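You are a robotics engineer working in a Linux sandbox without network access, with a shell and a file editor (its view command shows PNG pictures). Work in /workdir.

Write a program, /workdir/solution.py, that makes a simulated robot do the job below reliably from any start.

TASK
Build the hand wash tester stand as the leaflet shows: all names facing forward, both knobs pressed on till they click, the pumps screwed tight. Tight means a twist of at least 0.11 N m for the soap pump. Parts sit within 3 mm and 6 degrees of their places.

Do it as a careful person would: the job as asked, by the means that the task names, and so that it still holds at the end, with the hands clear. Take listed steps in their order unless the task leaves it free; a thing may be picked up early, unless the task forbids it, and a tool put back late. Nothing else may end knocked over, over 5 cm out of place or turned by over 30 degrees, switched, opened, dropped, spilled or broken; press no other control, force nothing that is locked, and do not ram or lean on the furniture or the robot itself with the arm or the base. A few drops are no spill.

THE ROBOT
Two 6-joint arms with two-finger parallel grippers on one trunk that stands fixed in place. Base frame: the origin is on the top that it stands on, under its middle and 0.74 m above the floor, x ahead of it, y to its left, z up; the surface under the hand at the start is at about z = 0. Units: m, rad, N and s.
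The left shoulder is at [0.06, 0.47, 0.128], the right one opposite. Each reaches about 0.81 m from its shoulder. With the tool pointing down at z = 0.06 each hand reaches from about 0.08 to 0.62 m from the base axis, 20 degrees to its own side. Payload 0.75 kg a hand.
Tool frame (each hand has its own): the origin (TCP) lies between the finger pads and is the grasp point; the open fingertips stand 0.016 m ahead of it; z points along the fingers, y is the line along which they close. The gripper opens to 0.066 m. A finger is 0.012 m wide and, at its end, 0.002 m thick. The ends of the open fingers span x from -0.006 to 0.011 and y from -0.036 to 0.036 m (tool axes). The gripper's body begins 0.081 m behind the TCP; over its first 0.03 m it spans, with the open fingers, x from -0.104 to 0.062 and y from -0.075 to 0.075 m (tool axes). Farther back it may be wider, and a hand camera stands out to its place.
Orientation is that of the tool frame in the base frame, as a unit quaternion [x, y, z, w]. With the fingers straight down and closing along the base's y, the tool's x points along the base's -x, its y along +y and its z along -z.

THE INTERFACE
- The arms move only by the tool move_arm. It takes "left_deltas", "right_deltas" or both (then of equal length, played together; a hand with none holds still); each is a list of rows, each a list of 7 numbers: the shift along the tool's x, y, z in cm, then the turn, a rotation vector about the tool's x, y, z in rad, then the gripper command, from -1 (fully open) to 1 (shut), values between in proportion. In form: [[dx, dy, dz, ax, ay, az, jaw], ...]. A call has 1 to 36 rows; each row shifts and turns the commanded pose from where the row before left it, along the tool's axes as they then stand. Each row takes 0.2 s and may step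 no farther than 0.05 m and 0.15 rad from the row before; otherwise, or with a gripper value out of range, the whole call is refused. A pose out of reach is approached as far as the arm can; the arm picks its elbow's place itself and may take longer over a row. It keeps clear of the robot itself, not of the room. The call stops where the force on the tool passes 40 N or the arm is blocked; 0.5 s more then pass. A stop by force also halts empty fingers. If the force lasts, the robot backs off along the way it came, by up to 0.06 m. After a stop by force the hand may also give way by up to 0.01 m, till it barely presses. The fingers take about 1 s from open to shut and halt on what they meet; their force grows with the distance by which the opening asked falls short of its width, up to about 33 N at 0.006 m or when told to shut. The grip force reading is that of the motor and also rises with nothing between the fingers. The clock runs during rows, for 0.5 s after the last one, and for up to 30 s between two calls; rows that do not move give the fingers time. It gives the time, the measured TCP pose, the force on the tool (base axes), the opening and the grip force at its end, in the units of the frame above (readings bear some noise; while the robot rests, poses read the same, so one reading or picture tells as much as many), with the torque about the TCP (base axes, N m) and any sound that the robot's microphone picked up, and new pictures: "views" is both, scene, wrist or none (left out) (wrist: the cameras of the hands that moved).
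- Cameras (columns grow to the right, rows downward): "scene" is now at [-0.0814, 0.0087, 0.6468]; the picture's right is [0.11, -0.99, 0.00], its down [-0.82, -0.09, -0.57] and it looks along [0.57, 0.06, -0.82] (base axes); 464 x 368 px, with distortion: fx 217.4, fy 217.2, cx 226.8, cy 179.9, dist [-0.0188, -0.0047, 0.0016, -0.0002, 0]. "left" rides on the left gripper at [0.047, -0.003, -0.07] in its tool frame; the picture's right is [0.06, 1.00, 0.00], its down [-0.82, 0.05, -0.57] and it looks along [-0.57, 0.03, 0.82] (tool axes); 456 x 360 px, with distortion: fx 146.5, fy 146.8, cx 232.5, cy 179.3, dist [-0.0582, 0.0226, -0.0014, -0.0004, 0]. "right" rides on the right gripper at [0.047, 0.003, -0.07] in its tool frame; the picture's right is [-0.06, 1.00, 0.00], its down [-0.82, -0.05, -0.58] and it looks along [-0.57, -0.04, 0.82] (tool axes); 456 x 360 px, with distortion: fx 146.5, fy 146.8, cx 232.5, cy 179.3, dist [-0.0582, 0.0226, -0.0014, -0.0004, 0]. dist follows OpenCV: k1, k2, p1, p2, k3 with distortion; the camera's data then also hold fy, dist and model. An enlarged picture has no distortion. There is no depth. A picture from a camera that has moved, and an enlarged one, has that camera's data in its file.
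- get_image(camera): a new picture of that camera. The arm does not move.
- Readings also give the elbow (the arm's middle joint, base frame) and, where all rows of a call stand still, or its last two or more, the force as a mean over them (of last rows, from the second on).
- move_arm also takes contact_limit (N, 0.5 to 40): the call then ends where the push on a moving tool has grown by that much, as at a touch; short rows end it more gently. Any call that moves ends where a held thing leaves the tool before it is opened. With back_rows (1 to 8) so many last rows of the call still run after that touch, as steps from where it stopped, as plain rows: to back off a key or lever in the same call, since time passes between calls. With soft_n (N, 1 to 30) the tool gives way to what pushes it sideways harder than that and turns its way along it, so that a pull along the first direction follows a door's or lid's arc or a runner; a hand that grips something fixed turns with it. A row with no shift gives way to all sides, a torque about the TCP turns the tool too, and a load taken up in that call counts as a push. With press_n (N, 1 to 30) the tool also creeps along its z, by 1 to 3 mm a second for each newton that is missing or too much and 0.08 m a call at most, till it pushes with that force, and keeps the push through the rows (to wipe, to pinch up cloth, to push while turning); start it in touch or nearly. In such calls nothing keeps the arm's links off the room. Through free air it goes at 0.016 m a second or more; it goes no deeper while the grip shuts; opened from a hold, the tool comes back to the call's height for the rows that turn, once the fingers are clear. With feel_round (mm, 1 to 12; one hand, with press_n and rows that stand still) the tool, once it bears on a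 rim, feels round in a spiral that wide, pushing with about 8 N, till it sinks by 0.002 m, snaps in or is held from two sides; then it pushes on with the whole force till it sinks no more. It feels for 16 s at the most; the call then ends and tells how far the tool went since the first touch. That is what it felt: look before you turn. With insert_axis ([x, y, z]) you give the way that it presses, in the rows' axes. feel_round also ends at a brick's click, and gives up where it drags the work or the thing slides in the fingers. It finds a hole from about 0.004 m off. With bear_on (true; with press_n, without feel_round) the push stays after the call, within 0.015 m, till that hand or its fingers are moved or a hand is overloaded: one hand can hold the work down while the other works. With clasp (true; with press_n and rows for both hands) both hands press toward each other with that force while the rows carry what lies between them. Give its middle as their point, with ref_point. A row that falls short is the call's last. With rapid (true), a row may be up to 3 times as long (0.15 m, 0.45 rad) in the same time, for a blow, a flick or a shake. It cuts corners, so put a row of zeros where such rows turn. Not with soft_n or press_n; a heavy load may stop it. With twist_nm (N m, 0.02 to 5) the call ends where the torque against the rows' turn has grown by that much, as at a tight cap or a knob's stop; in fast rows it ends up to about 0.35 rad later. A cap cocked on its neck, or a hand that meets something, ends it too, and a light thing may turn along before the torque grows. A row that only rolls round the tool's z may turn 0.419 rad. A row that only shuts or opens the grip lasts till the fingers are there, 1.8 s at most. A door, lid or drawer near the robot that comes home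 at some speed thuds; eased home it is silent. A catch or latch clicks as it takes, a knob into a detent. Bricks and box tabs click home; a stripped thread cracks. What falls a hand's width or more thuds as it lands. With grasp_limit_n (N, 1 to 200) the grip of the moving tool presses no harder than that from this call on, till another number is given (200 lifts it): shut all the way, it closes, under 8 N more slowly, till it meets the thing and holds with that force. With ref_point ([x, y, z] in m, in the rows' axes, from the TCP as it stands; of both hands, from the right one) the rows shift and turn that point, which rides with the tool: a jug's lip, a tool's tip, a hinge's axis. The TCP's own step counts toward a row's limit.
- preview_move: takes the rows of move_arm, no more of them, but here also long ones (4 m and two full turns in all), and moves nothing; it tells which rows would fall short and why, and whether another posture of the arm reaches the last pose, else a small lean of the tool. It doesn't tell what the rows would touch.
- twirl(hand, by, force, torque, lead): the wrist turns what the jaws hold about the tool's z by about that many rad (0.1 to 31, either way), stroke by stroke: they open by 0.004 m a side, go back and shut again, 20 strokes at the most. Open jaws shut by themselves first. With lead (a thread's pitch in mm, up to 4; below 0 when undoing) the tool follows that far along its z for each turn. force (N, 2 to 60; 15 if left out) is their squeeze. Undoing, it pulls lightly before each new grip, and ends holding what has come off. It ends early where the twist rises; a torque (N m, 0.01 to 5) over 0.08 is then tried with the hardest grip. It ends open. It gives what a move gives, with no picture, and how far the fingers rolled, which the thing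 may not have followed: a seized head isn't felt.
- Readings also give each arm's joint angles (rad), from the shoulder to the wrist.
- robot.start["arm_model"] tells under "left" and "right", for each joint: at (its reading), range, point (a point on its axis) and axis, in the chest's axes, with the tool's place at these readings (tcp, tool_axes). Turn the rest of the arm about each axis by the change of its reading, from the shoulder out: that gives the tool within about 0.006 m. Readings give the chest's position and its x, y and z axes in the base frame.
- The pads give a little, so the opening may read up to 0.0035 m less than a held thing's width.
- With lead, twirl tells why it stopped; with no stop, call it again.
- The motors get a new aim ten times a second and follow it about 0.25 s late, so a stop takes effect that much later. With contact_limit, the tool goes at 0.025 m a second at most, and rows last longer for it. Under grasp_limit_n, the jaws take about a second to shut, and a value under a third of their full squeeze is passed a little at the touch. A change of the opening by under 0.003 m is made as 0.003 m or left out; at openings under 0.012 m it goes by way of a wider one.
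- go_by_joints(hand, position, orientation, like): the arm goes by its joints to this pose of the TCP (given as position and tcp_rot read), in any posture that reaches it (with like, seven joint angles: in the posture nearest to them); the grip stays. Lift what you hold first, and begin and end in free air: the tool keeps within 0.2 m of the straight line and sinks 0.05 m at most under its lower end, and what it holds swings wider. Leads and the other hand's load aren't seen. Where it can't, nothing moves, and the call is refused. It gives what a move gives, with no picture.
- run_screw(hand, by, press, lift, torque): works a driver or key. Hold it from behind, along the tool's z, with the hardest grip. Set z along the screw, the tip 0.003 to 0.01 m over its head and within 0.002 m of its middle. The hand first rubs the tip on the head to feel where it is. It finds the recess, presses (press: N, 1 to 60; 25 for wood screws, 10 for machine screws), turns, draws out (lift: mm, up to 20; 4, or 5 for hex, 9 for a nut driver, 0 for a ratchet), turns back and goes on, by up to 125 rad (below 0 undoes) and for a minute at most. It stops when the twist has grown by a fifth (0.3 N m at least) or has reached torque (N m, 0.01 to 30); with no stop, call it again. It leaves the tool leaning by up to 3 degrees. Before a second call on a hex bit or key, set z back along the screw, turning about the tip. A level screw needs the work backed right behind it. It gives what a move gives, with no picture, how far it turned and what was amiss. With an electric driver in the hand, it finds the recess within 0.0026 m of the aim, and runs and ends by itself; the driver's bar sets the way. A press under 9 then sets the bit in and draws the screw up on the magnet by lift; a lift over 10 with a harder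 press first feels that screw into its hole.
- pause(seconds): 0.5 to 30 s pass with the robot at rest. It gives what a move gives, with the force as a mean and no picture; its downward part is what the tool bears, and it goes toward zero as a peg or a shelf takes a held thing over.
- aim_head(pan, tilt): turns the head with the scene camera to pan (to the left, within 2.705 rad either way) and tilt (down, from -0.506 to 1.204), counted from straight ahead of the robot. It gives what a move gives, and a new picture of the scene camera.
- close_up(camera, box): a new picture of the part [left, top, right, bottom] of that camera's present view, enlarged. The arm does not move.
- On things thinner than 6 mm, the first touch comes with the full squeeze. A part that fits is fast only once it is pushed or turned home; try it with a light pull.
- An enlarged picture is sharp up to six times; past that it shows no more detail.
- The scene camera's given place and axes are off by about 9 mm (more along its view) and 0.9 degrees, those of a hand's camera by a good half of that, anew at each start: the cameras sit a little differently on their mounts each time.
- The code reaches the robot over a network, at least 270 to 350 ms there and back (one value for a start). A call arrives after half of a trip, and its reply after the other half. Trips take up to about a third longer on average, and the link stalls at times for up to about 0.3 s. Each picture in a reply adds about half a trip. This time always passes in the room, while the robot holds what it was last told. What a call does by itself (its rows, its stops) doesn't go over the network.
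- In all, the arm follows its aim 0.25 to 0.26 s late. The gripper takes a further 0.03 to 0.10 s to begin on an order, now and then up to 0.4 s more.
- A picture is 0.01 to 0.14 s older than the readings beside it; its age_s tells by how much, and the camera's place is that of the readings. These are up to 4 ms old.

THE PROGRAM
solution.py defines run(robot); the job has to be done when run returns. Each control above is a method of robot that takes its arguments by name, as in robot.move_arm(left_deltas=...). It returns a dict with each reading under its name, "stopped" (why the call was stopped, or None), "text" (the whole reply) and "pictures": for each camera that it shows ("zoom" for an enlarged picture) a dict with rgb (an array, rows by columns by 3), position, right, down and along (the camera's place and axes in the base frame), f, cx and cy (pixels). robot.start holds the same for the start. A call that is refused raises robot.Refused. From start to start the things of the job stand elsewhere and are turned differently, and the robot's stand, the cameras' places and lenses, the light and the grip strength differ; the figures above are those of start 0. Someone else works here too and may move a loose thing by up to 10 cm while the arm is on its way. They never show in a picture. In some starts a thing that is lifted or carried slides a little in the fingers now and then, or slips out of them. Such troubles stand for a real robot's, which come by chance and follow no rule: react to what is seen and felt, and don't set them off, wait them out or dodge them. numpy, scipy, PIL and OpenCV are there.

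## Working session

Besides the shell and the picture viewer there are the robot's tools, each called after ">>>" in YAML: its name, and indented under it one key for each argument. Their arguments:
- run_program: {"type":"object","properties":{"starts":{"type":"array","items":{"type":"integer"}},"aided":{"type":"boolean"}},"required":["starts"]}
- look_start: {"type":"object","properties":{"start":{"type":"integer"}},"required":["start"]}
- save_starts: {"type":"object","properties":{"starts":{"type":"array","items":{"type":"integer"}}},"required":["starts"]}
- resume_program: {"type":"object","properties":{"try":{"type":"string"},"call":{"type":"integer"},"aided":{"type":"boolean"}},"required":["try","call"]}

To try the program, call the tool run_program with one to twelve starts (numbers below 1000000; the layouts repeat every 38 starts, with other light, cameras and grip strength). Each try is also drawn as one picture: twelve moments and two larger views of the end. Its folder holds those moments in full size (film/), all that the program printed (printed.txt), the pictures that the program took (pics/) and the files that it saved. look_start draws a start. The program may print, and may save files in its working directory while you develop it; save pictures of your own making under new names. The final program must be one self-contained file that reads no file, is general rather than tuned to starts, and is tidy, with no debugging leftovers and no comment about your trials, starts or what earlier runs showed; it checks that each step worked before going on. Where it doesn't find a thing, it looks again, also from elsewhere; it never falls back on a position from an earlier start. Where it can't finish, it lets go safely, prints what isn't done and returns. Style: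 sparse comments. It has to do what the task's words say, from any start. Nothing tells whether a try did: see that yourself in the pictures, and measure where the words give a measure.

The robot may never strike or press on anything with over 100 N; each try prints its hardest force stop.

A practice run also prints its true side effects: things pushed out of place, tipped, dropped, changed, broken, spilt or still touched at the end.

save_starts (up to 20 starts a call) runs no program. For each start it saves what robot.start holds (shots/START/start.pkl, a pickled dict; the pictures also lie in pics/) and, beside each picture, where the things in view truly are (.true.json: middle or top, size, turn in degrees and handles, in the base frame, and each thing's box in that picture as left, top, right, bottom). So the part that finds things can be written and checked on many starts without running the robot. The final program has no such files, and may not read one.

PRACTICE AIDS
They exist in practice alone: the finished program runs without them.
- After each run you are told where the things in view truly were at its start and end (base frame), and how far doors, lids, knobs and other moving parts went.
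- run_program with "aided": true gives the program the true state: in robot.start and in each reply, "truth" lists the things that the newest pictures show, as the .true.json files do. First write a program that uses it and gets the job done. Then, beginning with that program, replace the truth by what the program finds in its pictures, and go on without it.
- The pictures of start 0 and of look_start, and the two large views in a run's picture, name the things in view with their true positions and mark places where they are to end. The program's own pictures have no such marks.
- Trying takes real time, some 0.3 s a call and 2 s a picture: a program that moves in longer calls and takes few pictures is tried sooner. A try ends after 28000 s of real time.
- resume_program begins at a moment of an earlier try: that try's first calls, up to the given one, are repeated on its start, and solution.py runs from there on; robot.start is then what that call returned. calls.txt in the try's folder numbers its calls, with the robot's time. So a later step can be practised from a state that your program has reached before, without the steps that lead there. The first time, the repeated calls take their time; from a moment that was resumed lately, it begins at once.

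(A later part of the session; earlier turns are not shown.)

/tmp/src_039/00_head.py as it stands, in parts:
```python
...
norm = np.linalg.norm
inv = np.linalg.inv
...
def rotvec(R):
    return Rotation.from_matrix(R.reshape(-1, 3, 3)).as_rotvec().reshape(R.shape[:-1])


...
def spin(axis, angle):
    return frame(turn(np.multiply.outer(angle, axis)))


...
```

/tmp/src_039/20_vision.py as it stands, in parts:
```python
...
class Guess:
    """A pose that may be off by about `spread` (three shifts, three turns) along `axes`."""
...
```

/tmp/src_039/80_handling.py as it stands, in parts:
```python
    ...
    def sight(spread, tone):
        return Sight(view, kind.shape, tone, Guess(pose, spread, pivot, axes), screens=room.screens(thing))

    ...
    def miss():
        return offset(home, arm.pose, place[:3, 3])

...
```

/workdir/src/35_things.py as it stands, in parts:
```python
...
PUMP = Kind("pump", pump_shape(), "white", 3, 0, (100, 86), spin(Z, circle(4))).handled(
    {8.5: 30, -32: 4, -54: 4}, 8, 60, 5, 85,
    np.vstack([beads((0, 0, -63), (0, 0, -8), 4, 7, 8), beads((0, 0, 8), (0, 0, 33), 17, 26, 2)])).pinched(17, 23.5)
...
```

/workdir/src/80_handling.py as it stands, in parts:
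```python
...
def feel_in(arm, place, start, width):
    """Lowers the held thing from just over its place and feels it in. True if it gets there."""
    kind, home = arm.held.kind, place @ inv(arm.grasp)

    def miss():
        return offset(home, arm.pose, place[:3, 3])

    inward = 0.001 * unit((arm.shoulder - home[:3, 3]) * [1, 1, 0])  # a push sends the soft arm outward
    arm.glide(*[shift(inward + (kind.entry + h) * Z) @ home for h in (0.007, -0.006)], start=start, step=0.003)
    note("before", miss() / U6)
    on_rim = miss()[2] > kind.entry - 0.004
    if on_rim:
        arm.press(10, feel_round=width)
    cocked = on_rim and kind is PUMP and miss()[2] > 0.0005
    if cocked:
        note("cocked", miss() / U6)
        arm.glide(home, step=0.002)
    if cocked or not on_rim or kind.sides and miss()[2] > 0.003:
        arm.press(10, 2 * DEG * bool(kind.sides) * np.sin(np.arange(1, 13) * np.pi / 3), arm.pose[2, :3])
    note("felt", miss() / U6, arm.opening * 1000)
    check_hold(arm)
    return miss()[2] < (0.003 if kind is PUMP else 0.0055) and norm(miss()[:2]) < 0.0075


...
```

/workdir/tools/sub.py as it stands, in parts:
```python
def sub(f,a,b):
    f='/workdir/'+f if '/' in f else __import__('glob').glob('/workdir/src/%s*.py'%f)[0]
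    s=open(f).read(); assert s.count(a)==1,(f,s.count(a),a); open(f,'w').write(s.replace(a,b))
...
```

```bash
cd /workdir && cp bak/final_038.py solution.py && cat src/00_head.py src/35_things.py src/85_screwing.py src/90_job.py
```

```text
"""Builds the hand wash tester stand in the leaflet's order: bottles, tiles, bar, knobs, pumps.

Things are found by fitting their shapes to the edges in the pictures. The arms are first calibrated against the
base; then each part is taken, lined up by the hand's camera, felt into its place and checked.
"""
import itertools
from contextlib import suppress
from copy import copy
from functools import cached_property, lru_cache

import cv2
import numpy as np
from scipy import ndimage
from scipy.optimize import least_squares
from scipy.spatial import ConvexHull
from scipy.spatial.transform import Rotation

MM = 0.001
DEG = np.pi / 180
X, Y, Z = np.eye(3)
norm = np.linalg.norm
inv = np.linalg.inv


class Failed(Exception):
    """A step did not work out."""


class Lost(Failed):
    def __init__(self, thing):
        super().__init__(f"the {thing.name} isn't where it was")
        thing.lose(thing.middle)


# ---------------------------------------------------------------- geometry

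def turn(rotvec):
    return Rotation.from_rotvec(np.reshape(rotvec, (-1, 3))).as_matrix().reshape(np.shape(rotvec) + (3,))


def rotvec(R):
    return Rotation.from_matrix(R.reshape(-1, 3, 3)).as_rotvec().reshape(R.shape[:-1])


def frame(R=np.eye(3), p=(0, 0, 0)):
    R, p = np.asarray(R), np.asarray(p, float)
    M = np.zeros(np.broadcast_shapes(R.shape[:-2], p.shape[:-1]) + (4, 4))
    M[..., :3, :3], M[..., :3, 3], M[..., 3, 3] = R, p, 1
    return M


def shift(p):
    return frame(p=p)


def spin(axis, angle):
    return frame(turn(np.multiply.outer(angle, axis)))


def carry(M, points):
    return np.asarray(points) @ np.swapaxes(M[..., :3, :3], -1, -2) + (
        M[..., None, :3, 3] if np.ndim(points) > 1 else M[..., :3, 3])


def nudge(M, twist, pivot):
    """M shifted by twist[:3] and turned by twist[3:] about a point, in the outer axes."""
    R = turn(twist[..., 3:])
    return frame(R, twist[..., :3] + pivot - R @ pivot) @ M


def offset(A, B, pivot):
    """The twist that nudges A to B."""
    D = B @ inv(A)
    return np.concatenate([carry(D, pivot) - pivot, rotvec(D[..., :3, :3])], -1)


def unit(v):
    return v / np.maximum(norm(v, axis=-1, keepdims=True), 1e-12)


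def wrap(angle):
    return (angle + np.pi) % (2 * np.pi) - np.pi


def heading(v):
    return np.arctan2(v[..., 1], v[..., 0])


def between(a, b):
    return np.arccos(np.clip(np.sum(unit(a) * unit(b), -1), -1, 1))


def circle(n):
    return np.arange(n) * 2 * np.pi / n


def levelled(M):
    """The nearest pose that stands flat on the table."""
    return shift(M[:3, 3] * [1, 1, 0]) @ spin(Z, np.arctan2(M[1, 0] - M[0, 1], M[0, 0] + M[1, 1]))


# ---------------------------------------------------------------- the things of the job

class Kind:
    """A sort of thing. Sizes are in mm.

    grain: size of the features that it is found by; sides: how often it repeats in a turn (0: round);
    tilts: the angles that it can rest at; faces: the turns that change nothing but the place of its name;
    name_zone: half width, y, lower and upper end of the name.
    """

    def __init__(self, name, shape, tone, grain, sides, tilts=(0,), faces=(np.eye(4),), name_zone=None):
        self.name, self.shape, self.tone, self.grain, self.sides = name, shape, tone, grain, sides
        self.faces, self.name_zone = np.array(faces), name_zone
        self.middle = (shape.corners.min(0) + shape.corners.max(0)) / 2
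        self.radius = norm(shape.corners - self.middle, axis=1).max()
        self.rests = [self.resting(spin(X, tilt * DEG)) for tilt in tilts]

    def resting(self, attitude):
        lowest = carry(attitude, self.shape.corners)[:, 2].min()
        return shift(-np.append(carry(attitude, self.middle)[:2], lowest)) @ attitude

    @cached_property
    def tumbles(self):
        """Attitudes that it may end in after a fall."""
        if self.radius > 0.1:
            return [self.resting(spin(Y, a * DEG) @ spin(X, b * DEG)) for a in (0, 7, 14) for b in (-30, 0, 30)]
        turns = circle(8)[:8 // self.sides] if self.sides else [0]
        return [self.resting(spin(X, k * np.pi / 8) @ spin(Z, a)) for k in range(9) for a in (turns if k % 8 else [0])]

    def reach(self, pose):
        """Its radius as seen from above."""
        return norm((self.shape.corners - self.middle) @ pose[:2, :3].T, axis=1).max()

    def handled(self, holds, depth, standoff, entry, hover, balls):
        """It sinks `entry` into its place, from `hover` above, and is held `depth` ahead of the TCP.

        holds: for each height its diameter, or its widths along x and y. Only the first serves to put it in place.
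        """
        self.depth, self.standoff, self.entry, self.hover = np.array([depth, standoff, entry, hover]) * MM
        self.holds, self.balls = np.outer(list(holds), Z) * MM, balls
        self.widths, grasps = np.array([np.resize(width, 3) * MM for width in holds.values()]), []
        for hold, width in zip(self.holds, holds.values()):
            around = circle(4 if np.ndim(width) else 24)
            lean, side, ahead = map(np.ravel, np.meshgrid(circle(36), around, (depth, depth + 3.5)))
            grasps.append(shift((3.5 * X + np.outer(ahead, Z)) * MM) @ spin(Y, np.pi + lean) @ spin(Z, side) @ shift(-hold))
        self.grasps = np.concatenate(grasps)
        return self

    def pinched(self, width, ahead):
        """Adds grasps that close along z, on the rim of the first hold."""
        self.widths[0, 2] = width * MM
        rim = [shift((3.5 * X + ahead * Z) * MM) @ spin(X, way * np.pi / 2) @ spin(Z, circle(24)) for way in (-1, 1)]
        self.grasps = np.concatenate([self.grasps, np.concatenate(rim) @ shift(-self.holds[0])])
        return self

    def hold(self, grasps):
        """Which of the holds lies between the pads."""
        return norm(carry(grasps, self.holds) - self.depth * Z, axis=-1).argmin(-1)

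    def width(self, grasps):
        return self.widths[self.hold(grasps), np.abs(grasps[..., 1, :3]).argmax(-1)]


def cage(half_x, half_y, z0, z1, r, n):
    return np.vstack([beads((x, y, z0), (x, y, z1), r, r, n) for x in (-half_x, half_x) for y in {-half_y, half_y}])


BASE = Kind("base", base_shape(), "wood", 6, 1)
HOLDER = Kind("pump holder", holder_shape(), "wood", 6, 4)
LEAFLET = Kind("leaflet", leaflet_shape(), "white", 15, 1)
BAR_REST = Kind("bar rest", rest_shape(), "wood", 4, 2)
BAR = Kind("bar", bar_shape(), "metal", 4, 2, faces=spin(Z, circle(2))).handled(
    {3.5: (300, 40)}, 10, 55, 17, 40, np.vstack([beads((-144, y, 3.5), (144, y, 3.5), 8, 8, 20) for y in (-13, 13)]))
BAR.rests.insert(0, shift(REST_TOP * MM * Z))
BOTTLE = Kind("bottle", bottle_shape(), None, 5, 4, (0, 90), spin(Z, circle(4)), (13, -21, 38, 62)).handled(
    {56: (42, 42), 84: 22}, 5, 75, 20, 45,
    np.vstack([cage(12, 12, 11, 60, 13, 5), beads((0, 0, 83), (0, 0, 83), 14, 14, 1)]))
TILE = Kind("tile", tile_shape(), None, 3, 2, (0, 90),
            [flip @ half for flip in (np.eye(4), shift(0.03 * Z) @ spin(Y, np.pi)) for half in spin(Z, circle(2))],
            (11, -6, 18.5, 23.5)).handled(
    {24: (44, 12), 6: (44, 12)}, 9, 50, 12, 35, np.vstack([cage(x, 0, 6, 24, 8, 3) for x in (5, 16)]))
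KNOB = Kind("knob", knob_shape(), "black", 3, 0, (0, 90)).handled(
    {10: 20}, 10, 50, 12, 35, beads((0, 0, 9), (0, 0, 9), 13, 13, 1))
PUMP = Kind("pump", pump_shape(), "white", 3, 0, (100, 86), spin(Z, circle(4))).handled(
    {8.5: 30, -32: 4, -54: 4}, 8, 60, 5, 85,
    np.vstack([beads((0, 0, -63), (0, 0, -8), 4, 7, 8), beads((0, 0, 8), (0, 0, 33), 17, 26, 2)])).pinched(17, 23.5)
PARTS = (BOTTLE, TILE, BAR, KNOB, PUMP)


class Thing:
    def __init__(self, kind, colour=None, seat=None):
        self.kind, self.tone, self.name = kind, colour or kind.tone, f"{colour} {kind.name}" if colour else kind.name
        self.seat = seat
        self.pose = self.nozzle = self.lost_at = None
        self.rest = kind.rests[0]
        self.crooked = self.tumbled = self.placed = self.done = self.sought = False
        self.failures = self.detours = self.aimings = self.tightenings = self.wound = self.quality = 0
        self.evidence = np.zeros(len(kind.faces))

    @property
    def shape(self):
        return self.kind.shape if self.nozzle is None else pump_shape(self.nozzle)

    @property
    def middle(self):
        return carry(self.pose, self.kind.middle)

    @property
    def corners(self):
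        return carry(self.pose, self.shape.corners)

    @property
    def front_known(self):
        return not self.kind.name_zone or np.diff(np.sort(self.evidence))[-1] >= 1

    @property
    def dropped(self):
        return self.lost_at is not None and self.kind in PARTS

    @property
    def oddness(self):
        """How much better it has to fit in this attitude than in a usual one."""
        return 0.15 * (self.tumbled + (self.kind is KNOB) * (1 - self.pose[2, 2]))

    def adopt(self, trial):
        self.pose, self.rest, self.nozzle = trial.pose, trial.rest, None
        self.crooked, self.tumbled = trial.crooked, trial.tumbled
        self.evidence = -10.0 * ((self.pose @ self.kind.faces)[:, 2, 2] < -0.5) * (not self.dropped)

    def lose(self, where):
        self.pose, self.placed, self.done, self.lost_at = None, False, False, where * [1, 1, 0]

    def settled(self):
        """Its pose, put back exactly on what it rests on."""
        if self.crooked or self.placed:
            return self.pose
        turned = frame(levelled(self.pose @ inv(self.rest))[:3, :3]) @ self.rest
        return shift((self.middle - carry(turned, self.kind.middle)) * [1, 1, 0]) @ turned


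def seat(x, y, z):
    return shift(np.array([x, y, z]) * MM)


def make_things():
    return ([Thing(kind) for kind in (BASE, LEAFLET, HOLDER, BAR_REST)] + [Thing(BAR, seat=seat(0, ROW_Y, BAR_Z))]
            + [Thing(BOTTLE, colour, seat(x, ROW_Y, POCKET_FLOOR)) for colour, x in zip(COLOURS, POCKET_X)]
            + [Thing(TILE, colour, seat(x, SLOT_Y, SLOT_FLOOR)) for colour, x in zip(COLOURS, POCKET_X)]
            + [Thing(KNOB) for _ in POST_X] + [Thing(PUMP) for _ in POCKET_X])


# ---------------------------------------------------------------- screwing pumps on

THREAD, PITCH, COLLAR, GAPE = 4 * np.pi, 0.004 / (2 * np.pi), 0.022, 0.048
SNUG, TIGHT = 0.16, 0.24  # N m; well over the 0.11 asked for, as the wrist's friction blurs the reading
OVERRUN, FORWARD = 2 * DEG, 5 * DEG  # a tight pump has gone a little past two turns; its nozzle may be this far off
ABOVE = shift(0.05 * Z)


def nozzle_angle(pump):
    """How far the nozzle of a pump on the stand is turned from the front, anticlockwise."""
    return wrap(heading(pump.seat[:3, 0]) + (pump.nozzle or 0))


def advance(room, pump, angle, threaded):
    """Books a clockwise turn of a pump on the stand."""
    pump.wound = max(pump.wound + angle * threaded, 0)
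    height = THREAD_TOP * MM - min(pump.wound, THREAD) * PITCH
    pump.seat = shift((*pump.seat[:2, 3], height)) @ spin(Z, nozzle_angle(pump) - angle)
    pump.pose, pump.nozzle = room.base.pose @ pump.seat, 0


def see_pump(room, arm, pump):
    """Looks down on a pump on its bottle: where its nozzle points, and whether it sits straight."""
    look_at_stand(room, arm)
    advance(room, pump, 0, False)
    view, screens = arm.shoot(carry(pump.pose, cage(26, 26, 0, 42, 0, 2)[:, :3])), room.screens(pump)
    spread, tries = ((1.5, 1.5, 3, 1, 1, 0), 16) if pump.wound > 5 else ((2.5, 2.5, 4, 8, 8, 0), 60)
    body = fit_from_many(Sight(view, PUMP.shape, "white", Guess(pump.pose, spread), screens=screens), tries)
    find_nozzle(pump, body)
    guess = Guess(body.thing.pose @ spin(Z, pump.nozzle or 0), (1, 1, 1, 1, 1, 8))
    whole = Sight(view, pump_shape(0), "white", guess, screens=screens)
    fit([whole], (2, 1.2, 0.8))
    error, pump.nozzle = offset(pump.pose, whole.thing.pose, pump.pose[:3, 3]), 0
    note("pump", body.share, whole.share, error / U6, show=[whole])
    pump.crooked |= whole.share < 0.45 or between(whole.thing.pose[:3, 2], Z) > 6 * DEG
    if whole.share > 0.45 or not pump.wound:
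        advance(room, pump, -error[5], pump.wound > 0)


def over_collar(room, arm, pump, aiming, way=1):
    """Where to grip the collar, beside the nozzle, and by how much the wrist has to roll to bring that to the front."""
    angles = heading(pump.pose[:3, 1]) + (pump.nozzle or 0) + np.add.outer([0, np.pi], np.linspace(-0.3, 0.3, 13)).ravel()
    tools, q = from_above(room, arm, pump, COLLAR, angles, GAPE)
    if not len(tools):
        raise Failed("no hand reaches over that pump")
    rolls = (nozzle_angle(pump) - OVERRUN) % (2 * np.pi) - np.array([0, 2 * np.pi])
    grips = [(max(wrist, 0.5 - wrist, abs(wrist + angle)) + 0.2 * abs(angle) if aiming else way * wrist, tool, angle)
             for tool, wrist in zip(tools, q[:, 5]) for angle in rolls]
    return min(grips, key=lambda grip: grip[0])[1:]


def on_collar(arm):
    return 0.026 < arm.opening < 0.033


def take_collar(room, arm, tool, force):
    room.travel(arm, ABOVE @ tool, 0.008)
    reach_in(arm, tool, GAPE, 0.045)
    arm.grip(0, grasp_limit_n=force)
    note("collar", arm.opening * 1000, (arm.pose - tool)[:3, 3] / MM)
    if not on_collar(arm):
        raise Failed("the fingers missed the pump's collar")


def leave_collar(room, arm, pump):
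    let_go(arm, 0.05, PAST_NOZZLE)
    arm.grip(OPEN)
    see_pump(room, arm, pump)


def stroke_left(arm):
    return JOINT_HIGH[5] - 0.02 + arm.zero[5] - arm.q[5]


def roll(room, arm, pump, angle, pace, twist):
    """Turns the gripped collar along its thread. True if that ends because the twist has grown by so much."""
    start = arm.q[5]
    angle = np.clip(angle, JOINT_LOW[5] + arm.zero[5] - start, stroke_left(arm))
    settling = [] if pump.wound else [0] * 5
    angles = settling + list(np.linspace(0, angle, int(abs(angle) / pace) + 4)[1:])
    reply = arm.press(3, angles, twist_nm=twist, ref_point=PADS.tolist())
    advance(room, pump, arm.q[5] - start, True)
    note("rolled", arm.q[5] - start, pump.wound, (carry(arm.pose, PADS) - pump.pose[:3, 3] - COLLAR * Z) / MM, arm.reading("torque")[2])
    if arm.opening < 0.026:
        raise Failed("the fingers came off the pump")
    return "torque" in (reply["stopped"] or "")


def reseat(room, arm, pump, angle):
    """Takes the gripped pump off its thread, turns it clockwise by the angle and sets it on again."""
    start, place = arm.pose, pump.pose

    def tool_at(height, angle):
        return place @ shift(height * Z) @ spin(Z, -angle) @ inv(arm.grasp)

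    arm.held, arm.grasp, pump.crooked = pump, inv(start) @ place, True
    arm.grasp[1, 3] = 0
    try:
        arm.glide(tool_at(0.007, 0), step=0.003)
        back = max(-0.5, JOINT_LOW[5] - 0.05 - arm.q[5])
        arm.glide(tool_at(0.009, back), start=tool_at(0.007, 0))
        note("pulled", (arm.pose - start)[2, 3] / MM, arm.reading("contact_force"))
        if (arm.pose - start)[2, 3] < 0.003:
            raise Failed("the pump doesn't come off its thread")
        top = tool_at(0.02, angle)
        arm.glide(*[tool_at(0.026, a) for a in np.linspace(back, angle, 7)], top, dwell=2)
        arm.learn(top)
        advance(room, pump, angle, False)
        pump.crooked = not feel_in(arm, pump.pose, top, 6)
    finally:
        arm.held = None


def wind(room, arm, pump):
    """One stroke with the collar gripped: fast while the thread runs free, slowly at its end. True if it is tight."""
    early = pump.wound < THREAD - 0.45 and roll(room, arm, pump, THREAD - 0.3 - pump.wound, 0.12, SNUG)
    twist = SNUG if pump.wound < THREAD - 1 else TIGHT
    if twist == TIGHT:
        arm.grip(0, grasp_limit_n=200)
    start, stops = carry(arm.pose, PADS), 0
    while stops < 2:
        if stroke_left(arm) < 0.3 or norm((carry(arm.pose, PADS) - start)[:2]) > 0.003:  # slipping pads roll aside
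            return False
        stops = stops + 1 if roll(room, arm, pump, np.clip(THREAD + 0.22 - pump.wound, 0.3, 0.55), 0.037, twist) else 0
    if early and pump.wound < 0.4 * THREAD:
        roll(room, arm, pump, -pump.wound, 0.08, 0.14)
        pump.wound, pump.crooked = 0, True
        raise Failed("the pump jams on its thread")
    return True


def unscrew(room, arm, pump):
    """Turns a tight pump back to the start of its thread, from where it can be set on anew."""
    pump.wound, pump.aimings, pump.crooked = THREAD, 0, True
    for _ in range(6):
        tight = pump.wound > THREAD - 0.3
        take_collar(room, arm, over_collar(room, arm, pump, False, -1)[0], 200 if tight else 20)
        if tight:
            roll(room, arm, pump, -0.4, 0.037, 3 * TIGHT)
        roll(room, arm, pump, 0.05 - pump.wound, 0.12, TIGHT)
        leave_collar(room, arm, pump)
        if pump.wound < 0.2:
            pump.wound = 0
            return


def screw(room, pump):
    """Screws a pump tight, with a new grip for each stroke. It starts facing forward, so it mostly ends that way too."""
    arm = nearest_arm(room, pump, COLLAR, GAPE)
    arm.jaw = OPEN
    visit(room, arm, ABOVE @ over_collar(room, arm, pump, not pump.wound)[0])
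    see_pump(room, arm, pump)
    for stroke in range(13):
        askew = pump.aimings < 4 and abs(nozzle_angle(pump) - OVERRUN) > (3 + pump.aimings ** 2) * DEG
        aiming = not pump.wound and (askew or pump.crooked and stroke < 3)
        note("stroke", nozzle_angle(pump) / DEG, pump.wound, aiming)
        tool, angle = over_collar(room, arm, pump, aiming)
        take_collar(room, arm, tool, 200 if aiming else 20)
        if aiming:
            pump.aimings += 1
            reseat(room, arm, pump, angle)
        tight = not aiming and wind(room, arm, pump)
        leave_collar(room, arm, pump)
        if tight:
            pump.tightenings += 1
            pump.done = abs(nozzle_angle(pump)) < FORWARD or pump.tightenings > 2
            note("tight", nozzle_angle(pump) / DEG, pump.tightenings)
            if not pump.done:
                unscrew(room, arm, pump)
            return
    raise Failed("the pump doesn't get tight")


# ---------------------------------------------------------------- the job

def get_ready(room):
    room.park()
    room.head.wide = View(room.link.call("aim_head", pan=0, tilt=1.0)["pictures"]["scene"])
    find_base(room)
    if not calibrate(room, room.base):
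        raise Failed("the hands' pictures of the base don't agree")
    find_leaflet(room)
    room.ready = True


def count_knobs(room):
    """After a pop either knob may be loose, till as many clicks stand as there are knobs on."""
    knobs = [knob for knob in room.all(KNOB) if knob.placed]
    if room.link.clicks != sum(knob.done for knob in knobs):
        for knob in knobs:
            knob.done = room.link.clicks >= len(knobs)


def next_thing(room):
    """In the leaflet's order; within a step, far places first, and things that gave trouble last."""
    for kind in PARTS + (BASE,):
        things = [thing for thing in room.all(kind) if not thing.done]
        if things:
            def rank(thing):
                far = carry(room.base.pose, thing.seat[:3, 3])[1] if kind.name_zone and room.base.pose is not None else 0
                return thing.failures + thing.detours - 3 * (thing.placed or thing.lost_at is not None), far
            return room.bearer.held if room.bearer else min(things, key=rank)


def work_on(room, thing):
    if room.bearer:
        check_base(room)
        see_held(room, room.bearer, room.bearer.shoot())
    else:
        refresh(room, thing)
    checkpoint(room)  # note(
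    if thing is room.base:
        inspect(room, thing)
    elif not thing.placed:
        bring(room, thing)
    elif thing.kind is BAR:
        thing.done = True
    else:
        {KNOB: press_home, PUMP: screw}.get(thing.kind, check_name)(room, thing)


def recover(room):
    """Frees the hands after a failed step. A thing that is still held stays in the hand."""
    for arm in room.arms:
        arm.bias = np.zeros(6)
        with suppress(Failed):
            arm.take_over()
            if arm.held:
                arm.grip(0)
                check_hold(arm)
        for _ in range(4 if arm.held else 2):
            with suppress(Failed):
                if arm.pose[2, 3] < 0.2:
                    if not arm.held and arm.jaw < arm.opening - 0.002:
                        arm.grip(arm.opening + (PAST_NOZZLE if on_collar(arm) else NARROW))
                    arm.glide(shift(0.025 * Z) @ arm.pose if arm.held else arm.pose @ shift(-0.03 * Z))


def leave(room):
    """Puts down what is still held and takes the hands away."""
    arm = room.bearer
    if arm:
        with suppress(Failed):
            visit(room, arm, arm.origin)
            arm.glide(shift(-way_out(arm.held.kind, arm.origin @ arm.grasp)) @ arm.origin, step=0.005, contact_limit=18)
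        with suppress(Failed):
            let_go(arm, 0.06)
    for arm in room.arms:
        with suppress(Failed):
            room.park(arm)


def carry_out(room):
    while thing := next_thing(room) if room.ready else room.base:
        if max(thing.failures + thing.detours, room.base.failures) > 14:
            return
        try:
            work_on(room, thing) if room.ready else get_ready(room)
        except (Failed, ValueError, cv2.error) as failure:  # a fit breaks down on a picture that shows too little
            print(f"{thing.name}: {failure}")
            note("FAILED", thing.name, str(failure))
            thing.failures += 1
            recover(room)
        count_knobs(room)


def run(robot):
    room = Room(robot)
    for arm in room.arms:
        arm.take_over()
    carry_out(room)
    leave(room)
    undone = [thing.name for thing in room.things if thing.kind in PARTS and not thing.done]
    print("The stand is built." if room.base.done else "Not done: " + ", ".join(undone + ["the last check"]))
    finale(room)  # note(
```

```bash
cd /workdir && cat src/20_vision.py tools/sub.py tools/cp.py tools/final.sh tools/fits.py
```

```text
# ---------------------------------------------------------------- fitting shapes to pictures

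HUES = {"wood": (31, 10), "yellow": (50, 8), "green": (141, 30), "purple": (263, 22), "pink": (340, 17)}
REVERSED = {"white": 0.6, "metal": 1}  # worth of an outline where the thing is darker than its ground


def balanced(rgb):
    """The picture scaled so that the grey table top comes out near 1 in each channel."""
    image = rgb.astype(np.float32)
    smooth = cv2.blur(image, (5, 5))[::3, ::3].reshape(-1, 3) + 1
    level = smooth.mean(1)
    cast = smooth / level[:, None]
    grey = (level > 45) & (np.abs(cast[:, 1] - 1.02) < 0.05) & (np.abs(cast[:, 2] - cast[:, 0] - 0.15) < 0.45)
    if grey.sum() < 50:
        return image / 110
    return image / (np.median(cast[grey], 0) * np.median(level[grey])).astype(np.float32)


class View:
    """A picture with its lens, and the best known pose of its camera."""

    def __init__(self, picture):
        self.rgb = balanced(picture["rgb"])
        self.size = np.array(self.rgb.shape[1::-1])
        self.focal = np.array([picture["f"], picture.get("fy", picture["f"])])
        self.centre = np.array([picture["cx"], picture["cy"]]) - 0.5
        self.dist = np.array(picture.get("dist", np.zeros(5)), float)
        axes = np.array([picture["right"], picture["down"], picture["along"]]).T
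        self.pose = self.given = frame(turn(rotvec(axes)), picture["position"])
        self.fingers = []
        self.maps = {}
        self.raw = picture  # note(

    @cached_property
    def soft(self):
        return cv2.GaussianBlur(self.rgb, (0, 0), 1.2)

    @cached_property
    def grain(self):
        """The usual strength of an edge that is nothing but noise."""
        slope = norm(ndimage.gaussian_filter(self.rgb, (1.5, 1, 0), (0, 1, 0)), axis=2)
        return np.percentile(slope[self.soft[..., 1] >= min(0.4, self.soft[..., 1].max())], 35)

    def pixels(self, local):
        depth = np.maximum(local[..., 2], 1e-3)
        x, y = np.clip(local[..., 0] / depth, -4, 4), np.clip(local[..., 1] / depth, -4, 4)
        if self.dist.any():
            k1, k2, p1, p2, _ = self.dist
            r = x * x + y * y
            k = 1 + r * (k1 + k2 * r)
            x, y = x * k + 2 * p1 * x * y + p2 * (r + 2 * x * x), y * k + p1 * (r + 2 * y * y) + 2 * p2 * x * y
        return np.stack([x, y], -1) * self.focal + self.centre

    def project(self, points):
        return self.pixels(carry(inv(self.pose), points))

    def inside(self, uv, margin=2):
        return np.all((uv >= margin) & (uv <= self.size - 1 - margin), -1)

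    def tone(self, name):
        """How much each pixel looks like the named material, from 0 to about 1."""
        if name not in self.maps:
            smooth = cv2.GaussianBlur(self.rgb, (0, 0), 0.9)
            hue, saturation, value = cv2.split(cv2.cvtColor(smooth + 0.02, cv2.COLOR_RGB2HSV))
            if name in HUES:
                middle, width = HUES[name]
                tone = np.exp(-(((hue - middle + 180) % 360 - 180) / width) ** 4)
                tone *= np.clip(saturation / 0.2 - 0.6, 0, 1) * np.clip(value / 0.12 - 0.8, 0, 1)
                if name == "wood":
                    bright = np.percentile(value[tone > 0.5], 80) if (tone > 0.5).any() else 1
                    tone *= np.minimum(value / bright, 1.2)
            elif name == "black":
                tone = np.clip((0.7 - value) / 0.45, 0, 1.3)
            else:
                tone = smooth.min(2) * np.clip(2 - saturation / 0.2, 0, 1)
            self.maps[name] = tone.astype(np.float32)
        return self.maps[name]


def sample(image, uv):
    uv = uv.astype(np.float32)
    return cv2.remap(image, uv[..., 0], uv[..., 1], cv2.INTER_LINEAR, borderMode=cv2.BORDER_REPLICATE)


def hidden(points, eyes, screens):
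    """Which lines of sight are cut by one of the (solid, pose) pairs."""
    points, eyes = np.broadcast_arrays(np.atleast_2d(points), eyes)
    rays, cut = unit(eyes - points), np.zeros(len(points), bool)
    for solid, pose in screens:
        to_centre = carry(pose, solid.centre) - points
        near = np.sum(to_centre ** 2, 1) - np.sum(to_centre * rays, 1) ** 2 < (solid.radius + MM) ** 2
        if near.any():
            cut[near] |= solid.hides(carry(inv(pose), points[near]), carry(inv(pose), eyes[near]), MM)
    return cut


class Guess:
    """A pose that may be off by about `spread` (three shifts, three turns) along `axes`."""

    def __init__(self, pose, spread=(0,) * 6, pivot=None, axes=np.eye(3)):
        self.start = pose
        self.pivot = pose[:3, 3] if pivot is None else pivot
        self.spread = np.kron(np.eye(2), axes) * np.multiply(spread, [MM] * 3 + [DEG] * 3)
        self.u = np.zeros(6)
        self.covariance = self.spread @ self.spread.T

    def at(self, u):
        return nudge(self.start, u @ self.spread.T, self.pivot)

    @property
    def pose(self):
        return self.at(self.u)


class Sight:
    """One shape as one view shows it. `screens` are (solid, pose) pairs that may hide it."""

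    def __init__(self, view, shape, tone, thing, camera=None, screens=()):
        self.view, self.shape, self.tone, self.thing = view, shape, view.tone(tone), thing
        self.coloured, self.reversed = tone in COLOURS, REVERSED.get(tone, -1)
        self.camera = camera or Guess(view.pose)
        self.screens = list(screens)
        self.share = self.count = self.cover = 0
        self.tone_name = tone  # note(

    def pixels(self, points, thing=None, camera=None):
        thing = self.thing.pose if thing is None else thing
        camera = self.camera.pose if camera is None else camera
        return self.view.pixels(carry(inv(camera) @ thing, points))

    def varied(self, points, guess, u):
        pose = guess.at(u)
        return self.pixels(points, pose if guess is self.thing else None, pose if guess is self.camera else None)

    def shows(self, points):
        thing, camera = self.thing.pose, self.camera.pose
        screens = self.screens + [(solid, camera @ pose) for solid, pose in self.view.fingers]
        return (self.view.inside(self.pixels(points)) & (carry(inv(camera) @ thing, points)[:, 2] > 0.01)
                & ~hidden(carry(thing, points), camera[:3, 3], screens))

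    def choose(self):
        """Picks the edge samples that should be visible."""
        index, points, out, outline = self.shape.seen_from(carry(inv(self.thing.pose), self.camera.pose[:3, 3]))
        keep = self.shows(points)
        self.cover = keep.sum() / max(len(keep), 1)
        uv = self.pixels(points)
        tangent = self.pixels(points + 0.2 * MM * self.shape.along[index]) - uv
        if keep.any():  # thin out the edges that look short
            keep &= norm(tangent, axis=1) > index * 0.618 % 1 * 0.8 * np.median(norm(tangent[keep], axis=1))
        self.index, self.points, self.outline = index[keep], points[keep], outline[keep]
        self.uv, self.tangent = uv[keep], unit(tangent[keep])
        self.normal = self.tangent[:, ::-1] * [1, -1]
        outward = np.sum((self.pixels(self.points + MM * out[keep]) - self.uv) * self.normal, 1)
        self.normal[outward < 0] *= -1
        self.scale = np.abs(outward) + 1e-6
        return len(self.index) >= 6

    def contrast(self, uv, blur):
        """How well the outline, placed at uv, parts the shape's material from the rest."""
        tone = cv2.GaussianBlur(self.tone, (0, 0), blur)
        uv, step = uv[:, self.outline], self.normal[self.outline] * (blur + 1)
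        rise = sample(tone, uv - step) - sample(tone, uv + step)
        if self.reversed > 0:
            step = step[:, ::-1] * [1, -1]
            rise = 2 * (np.maximum(rise, -self.reversed * rise) - np.abs(sample(tone, uv - step) - sample(tone, uv + step)))
        return np.tanh(rise * self.view.inside(uv) / 0.3).sum(1) / max(self.outline.sum(), 1)

    def seek(self, guess, grain, draws=1200):
        """Coarse search over one guess; `grain` is the size of the shape's features in mm."""
        rng = np.random.default_rng(0)
        best, width, score = guess.u[None], 1.3, [0]
        for blur in (1, 0.7, 0.5, 0.3):
            if not self.choose() or not self.outline.any():
                return 0
            tries = best[rng.integers(len(best), size=draws)] + rng.normal(0, width, (draws, 6))
            tries[:len(best)] = best
            score = self.contrast(self.varied(self.points, guess, tries), max(0.8, blur * grain * np.median(self.scale)))
            best = tries[np.argsort(0.002 * np.sum(tries ** 2, 1) - score)[:8]]
            guess.u, width, draws = best[0], width * (0.25 if blur == 1 else 0.5), 400
        return max(score)

    def aligned(self, uv):
        """Whether the picture's edges at uv, a row for each sample, run the way that the shape's do."""
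        across, along = (norm(sample(self.view.soft, uv + d[:, None]) - sample(self.view.soft, uv - d[:, None]), axis=2)
                         for d in (self.normal, self.tangent))
        return np.clip(2.5 - 4 * along / (across + 0.01), 0, 1)

    def match(self, reach):
        """Finds the picture's edge within `reach` mm of each sample."""
        if not self.choose():
            self.found, self.weight, self.edges = self.uv, np.zeros(len(self.uv)), np.full((len(self.uv), 1), np.inf)
            return
        span = np.clip(reach * self.scale, 2.5, 30)
        steps = np.arange(-int(span.max()) - 4, int(span.max()) + 5)
        line = self.uv[:, None] + steps[:, None] * self.normal[:, None]
        side = (self.tangent * np.clip(self.scale * self.shape.step / 5, 0.5, 2)[:, None])[:, None]
        colour = sum(sample(self.view.rgb, line + k * side) for k in range(-2, 3)) / 5
        if self.coloured:
            light = colour[:, len(steps) // 2 - 4:len(steps) // 2].mean((1, 2), keepdims=True)
            colour = (colour - 0.9 * self.outline[:, None, None] * colour.mean(2, keepdims=True)) / (0.08 + 0.5 * light)
        tone = sum(sample(self.tone, line + k * side) for k in (-1.5, 0, 1.5)) / 3
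        strength = norm(ndimage.gaussian_filter1d(colour, 1.0, axis=1, order=1), axis=2)
        before, here, after = strength[:, 2:-4], strength[:, 3:-3], strength[:, 4:-2]
        inner, outer = tone[:, :-6], tone[:, 6:]
        crease = 2 * np.minimum(inner, outer) - 1 if self.coloured else inner + outer
        fitting = np.where(self.outline[:, None], (inner - outer) / 0.3, crease).clip(max(self.reversed, 0), 1)
        quality = np.minimum(here / 0.04, 1 + here) * fitting * ((here >= before) & (here > after))
        if self.reversed > 0:
            quality *= self.aligned(line[:, 3:-3]) * (here > 5 * self.view.grain)
        places = steps[3:-3] + np.clip(0.5 * (before - after) / np.minimum(before - 2 * here + after, -1e-9), -0.5, 0.5)
        best = np.arange(len(line)), np.argmax(quality * np.maximum(1 - 0.6 * (places / span[:, None]) ** 2, 0), 1)
        self.found = self.uv + places[best][:, None] * self.normal
        self.weight = np.clip(quality[best] * 1.5 - 0.1, 0, 1) * np.where(self.outline, 1, 0.3)
        self.edges = np.where(quality > np.where(self.outline, 0.14, 0.29)[:, None], places - places[best][:, None], np.inf)

    def misses(self, uv):
        return np.sum((uv - self.found) * self.normal, -1)


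def fit(sights, reaches=(3, 2, 1.2, 0.8)):
    """Moves all guesses till the shapes' edges lie on those in the pictures."""
    guesses = list({id(g): g for s in sights for g in (s.thing, s.camera) if g.spread.any()}.values())
    size = 6 * len(guesses)
    for reach in reaches:
        for sight in sights:
            sight.match(reach)
        for strictness in (1, 0.6, 0.4):
            hessian, slope = np.eye(size), np.concatenate([g.u for g in guesses])
            for sight in sights:
                miss = sight.misses(sight.pixels(sight.points))
                jacobian = np.zeros((size, len(miss)))
                for i, g in enumerate(guesses):
                    if g is sight.thing or g is sight.camera:
                        moved = sight.varied(sight.points, g, g.u + 1e-3 * np.eye(6))
                        jacobian[6 * i:6 * i + 6] = (sight.misses(moved) - miss) / 1e-3
                tolerance = np.maximum(strictness * reach * sight.scale, 0.6)
                weight = sight.weight / (1 + (miss / tolerance) ** 2) ** 2 / (1 + (0.5 * sight.scale) ** 2)
                hessian += (jacobian * weight) @ jacobian.T
                slope += jacobian @ (weight * miss)
            for g, step in zip(guesses, np.linalg.solve(hessian, slope).reshape(-1, 6)):
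                g.u = g.u - step
    covariance = inv(hessian)
    for i, g in enumerate(guesses):
        g.covariance = g.spread @ covariance[6 * i:6 * i + 6, 6 * i:6 * i + 6] @ g.spread.T
    for sight in sights:
        miss = np.abs(sight.misses(sight.pixels(sight.points))[:, None] - sight.edges).min(1)
        sight.good = miss < np.maximum(1.0, 0.6 * sight.scale)
        sight.count = np.sum(sight.good & sight.outline)
        sight.share = sight.count / max(sight.outline.sum(), 1)
        sight.score = (sight.count + sight.good.sum()) / max(sight.outline.sum() + len(miss), 1)


def fit_from_many(sight, tries=16):
    """The best of several fits: from the sight's guess as it stands, then from others within its spread."""
    rng, fits = np.random.default_rng(0), []
    for k in range(tries):
        trial = copy(sight)
        trial.thing = copy(sight.thing)
        if k:
            trial.thing.u = rng.uniform(-1, 1, 6) * min(k - 1, 1 + k / tries)
        fit([trial])
        fits.append(trial)
        if trial.score > 0.86:
            break
    return max(fits, key=lambda trial: trial.score - 0.006 * np.sum(trial.thing.u ** 2))


def sub(f,a,b):
    f='/workdir/'+f if '/' in f else __import__('glob').glob('/workdir/src/%s*.py'%f)[0]
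    s=open(f).read(); assert s.count(a)==1,(f,s.count(a),a); open(f,'w').write(s.replace(a,b))
def redef(f,name,new):
    import re
    f=__import__('glob').glob('/workdir/src/%s*.py'%f)[0]; s=open(f).read()
    m=re.search(r'^def %s\(.*?(?=^\S|\Z)'%name,s,re.S|re.M); assert m,name
    open(f,'w').write(s[:m.start()]+(new.strip('\n')+'\n\n\n' if new else '')+s[m.end():])
# offline: room from a checkpoint, views from pics
exec(open('/workdir/tools/dev.py').read())
import os,json; os.makedirs('/tmp/w',exist_ok=True); os.chdir('/tmp/w'); exec(open('/workdir/exp/debug.py').read())
class Dummy:
    start=pickle.load(open('/workdir/shots/4/start.pkl','rb')); Refused=KeyError
    def pause(**k): return Dummy.start
def room_at(run,call): return restore(Dummy,run,call)
def pic(run,name):
    f='/workdir/runs/%s/pics/%s'%(run,name); d=json.load(open(f+'.json')); d['rgb']=cv2.imread(f+'.png')[...,::-1]; return View(d)
def logged(run,n,shape):
    d=pickle.load(open('/workdir/runs/%s/fits/%03d.pkl'%(run,n),'rb')); v=View(dict(d['raw'],rgb=cv2.imdecode(d['raw']['rgb'],1))); v.pose=d['pose']; v.tool=d['tool']; v.fingers=[(Solid(c),p) for c,p in d['fingers']]
    g=Guess(np.eye(4)); g.__dict__.update(d['guess']); s=Sight(v,shape,d['tone'],g,screens=[(Solid(c),p) for c,p in d['screens']]); s.truth=d['truth']; s.a=d['a']; return s
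def spot_case(run,name,cp):
    d=pickle.load(open('/workdir/runs/%s/spot_%s.pkl'%(run,name),'rb')); room=room_at(run,int(min(glob.glob('/workdir/runs/%s/cp_*'%run)).split('cp_')[1][:-4]))
    room.things=[t for t in make_things() if t.name in [x['name'] for x in d['things']]]; room.base=room.things[0]
    for t,x in zip(room.things,d['things']): t.__dict__.update(x); t.rest=next((r for r in t.kind.rests if np.allclose(r,t.rest)),t.rest)
    vs=[]
    for x in d['views']:
        v=View(dict(x['raw'],rgb=cv2.imdecode(x['raw']['rgb'],1))); v.pose=x['pose']; v.fingers=[(Solid(c),p) for c,p in x['fingers']]; vs.append(v)
    return room,room.things[d['i']],vs
#!/bin/sh
# the final program: src without debugging lines
cd /workdir; cat src/*.py | grep -v 'note(' > solution.py; python -m py_compile solution.py; python -m pyflakes solution.py 2>/dev/null; wc solution.py
# fits.py run cols  start:n,n  start:n ...
import sys,cv2,numpy as np
sys.path.insert(0,'/workdir/tools')
from common import grid,save
ims=[]
for a in sys.argv[3:]:
    s,ns=a.split(':')
    for n in ns.split(','): ims.append(cv2.imread('/workdir/runs/%03d_start%s/fits/%03d.jpg'%(int(sys.argv[1]),s,int(n)))[...,::-1])
save(grid(ims,int(sys.argv[2])))
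```

```bash
cd /workdir && python - <<'E'
exec(open('/workdir/tools/sub.py').read())
sub('60','''        return False
    thing.pose, thing.quality = sight.thing.pose, sight.quality
''','''        return False
    if thing.kind is PUMP:  # only its nozzle tells how it is rolled
        sight.thing = Guess(sight.thing.pose @ spin(Z, -rotvec((inv(thing.pose) @ sight.thing.pose)[:3, :3])[2]))
    thing.pose, thing.quality = sight.thing.pose, sight.quality
''')
sub('80','''    return miss()[2] < (0.003 if kind is PUMP else 0.0055) and norm(miss()[:2]) < 0.0075
''','''    above, beside = (0.003, 0.011) if kind is PUMP else (0.0055, 0.0075)
    return miss()[2] < above and norm(miss()[:2]) < beside
''')
E
python tools/fits.py 31 4 124:227 82:155 87:209; cp view/a.png view/b.png; python tools/fits.py 34 4 61:149; cp view/a.png view/c.png;  python tools/fits.py 39 4 70:217,218,229,240
```

```text
(no output)
```

View /workdir/view/a.png

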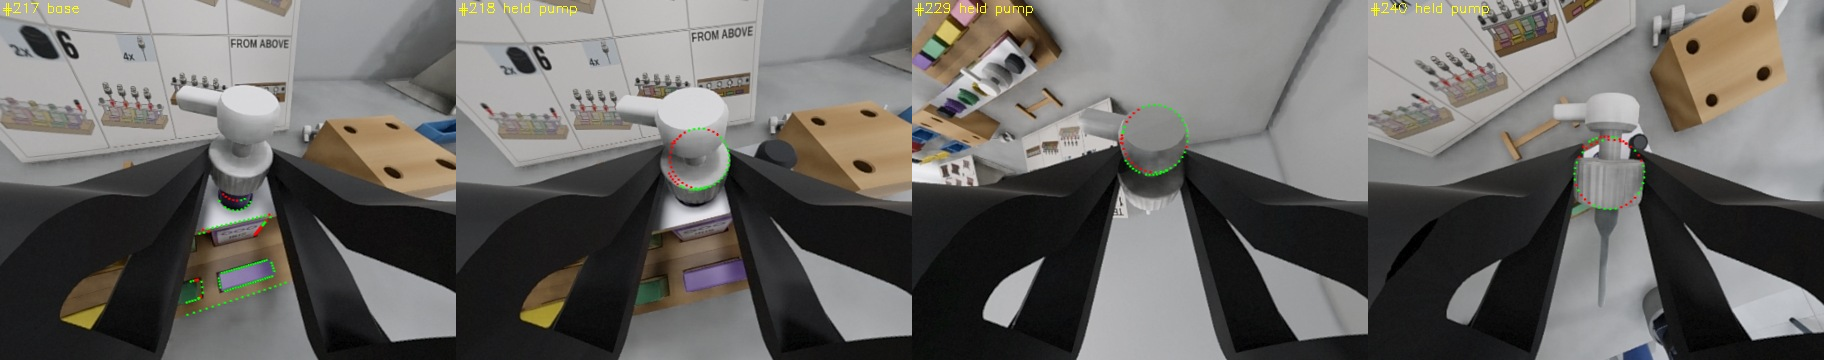

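View /workdir/view/b.png

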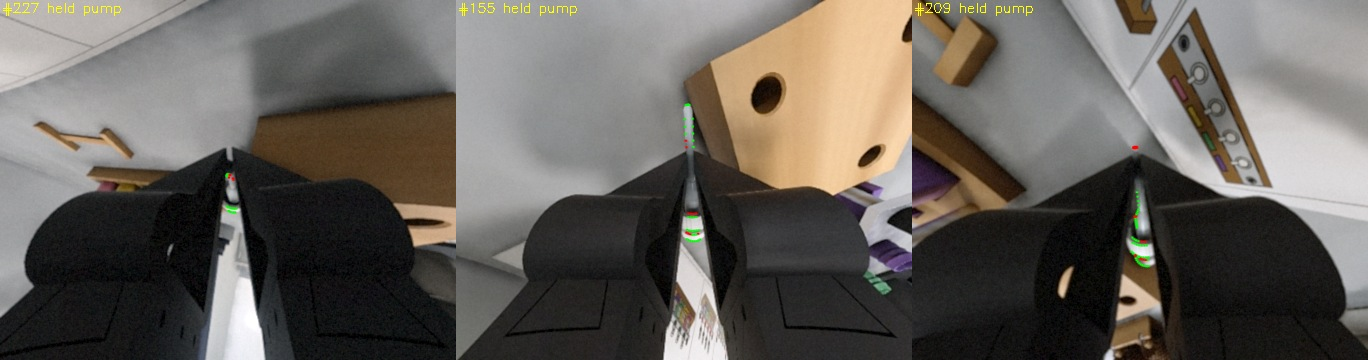

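```bash
cd /workdir; grep -n "held pump" runs/039_start70/printed.txt | sed -n 1,60p | cut -c1-150; sed -n 1,60p exp/debug.py
```

```text
import pickle, time, os
np.set_printoptions(precision=2,suppress=True,linewidth=220)
U6=np.array([MM]*3+[DEG]*3)
LOG=[]; _out=open('debug.txt','w'); _now=[0,0]; TRUTH={}; _n=[0]; _t0=time.time()
def note(*a,show=None):
    tag=''
    if show:
        _n[0]+=1; tag='#%d'%_n[0]; im=(np.clip(show[0].view.rgb/2,0,1)**0.7*255).astype(np.uint8)
        for si in show:
            if not len(getattr(si,'points',[])): continue
            uv=si.pixels(si.points); good=getattr(si,'good',[])
            if len(good)!=len(uv): good=np.ones(len(uv),bool)
            for p,g in zip(uv,good): cv2.circle(im,tuple(int(x) for x in np.clip(p*16,-1e5,1e5)),9,(0,255,0) if g else (255,0,0),-1,cv2.LINE_AA,4)
        cv2.putText(im,tag+' '+' '.join(x for x in a if isinstance(x,str)),(2,12),0,.45,(255,255,0))
        os.makedirs('fits',exist_ok=True); si=show[0]; v=si.view
        if hasattr(v,'raw'): pickle.dump(dict(a=a,raw=dict(v.raw,rgb=cv2.imencode('.png',v.raw['rgb'])[1]),pose=v.pose,tool=getattr(v,'tool',None),fingers=[(x.corners,p) for x,p in v.fingers],tone=si.tone_name,guess=si.thing.__dict__,screens=[(x.corners,p) for x,p in si.screens],truth=TRUTH.get('now')),open('fits/%03d.pkl'%_n[0],'wb'))
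        cv2.imwrite('fits/%03d.jpg'%_n[0],im[...,::-1],[1,93])
    print('[%d %.0fs]'%tuple(_now)+tag,*[round(float(x),3) if isinstance(x,(float,np.floating)) else x for x in a],file=_out,flush=True)
_call=Link.call
def _logged(self,name,**k):
    _now[0]+=1
    r=_call(self,name,**k); _now[1]=self.state['time_s']
    if 'truth' in r: TRUTH['now']=r['truth']; TRUTH.setdefault('all',{}).update({(t['name'],*t['centre']):t for t in r['truth']})
    extra=[l for l in r['text'].split('\n') if not l.startswith(('left_','right_','chest','head pan','time_s','left joints allow','right joints allow')) and 'times; it has' not in l and l.strip()]
    if extra and name not in('get_image','go_by_joints','aim_head'): note('   >>',name,{a:b for a,b in k.items() if 'deltas' not in a and a!='insert_axis'},' | '.join(extra).replace('; the commanded pose is now the measured one','.').replace('it sank and bears again, or is held from two sides','SANK').replace(' tool went since the first touch',''))
    return r
Link.call=_logged
def frozen(x):
    if isinstance(x,View): return dict(x.__dict__,rgb=x.rgb.astype(np.float16),fingers=[(s.corners,p) for s,p in x.fingers],maps={},raw=None)
    return type(x)(frozen(y) for y in x) if isinstance(x,(list,tuple)) else x
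def dump(room):
    pickle.dump(dict(log=frozen(LOG),truth=list(TRUTH.get('all',{}).values()),things=[(t.name,t.pose,t.evidence) for t in room.things]),open('log.pkl','wb'))
    note('real time',time.time()-_t0,'cpu',time.process_time())
_AK=('zero','mount','nominal_mount','aim','jaw','bias','grasp','wide','origin')
def checkpoint(room):
    th=[{k:v for k,v in t.__dict__.items() if k!='kind'} for t in room.things]
    arms=[dict({k:frozen(getattr(a,k)) for k in _AK},held=room.things.index(a.held) if a.held else None) for a in room.arms]
    pickle.dump((th,arms,room.head.error,frozen(room.head.wide)),open('cp_%d.pkl'%_now[0],'wb')); note('CHECKPOINT',_now[0])
def thawed(d):
    v=View.__new__(View); v.__dict__.update(d); v.rgb=v.rgb.astype(np.float32); v.fingers=[(Solid(c),p) for c,p in d['fingers']]; v.maps={}; return v
def restore(robot,run,call):
    th,arms,err,wide=pickle.load(open('/workdir/runs/%s/cp_%d.pkl'%(run,call),'rb'))
    class R: start=pickle.load(open('/workdir/shots/4/start.pkl','rb'))
    room=Room(R); room.link.robot=robot; room.link.state=robot.start; _now[0]=call
    room.link.call('pause',seconds=.5); room.unseen=[]; room.ready=True
    for t,d in zip(room.things,th): t.__dict__.update(d)
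    for a,d in zip(room.arms,arms): a.__dict__.update(d); a.wide=thawed(d['wide']); a.held=None if d['held'] is None else room.things[d['held']]
    room.head.error,room.head.wide=err,thawed(wide)
    return room
def pump_truth(room,t):
    if 'now' not in TRUTH: return ''
    r=room.link.call('get_image',camera='scene')
    x=min([x for x in r['truth'] if 'pump' in x['name']],key=lambda x:norm(np.array(x['centre'])-t.middle)); return x['centre'],x['yaw'],x['tilt']
def finale(room):
    checkpoint(room)
    if room.base.pose is not None:
        v=room.head.shoot(carry(room.base.pose,cage(160,55,0,140,0,2)[:,:3]),0); cv2.imwrite('end.png',v.raw['rgb'][...,::-1])
    note('END real',time.time()-_t0,'cpu',time.process_time())
```

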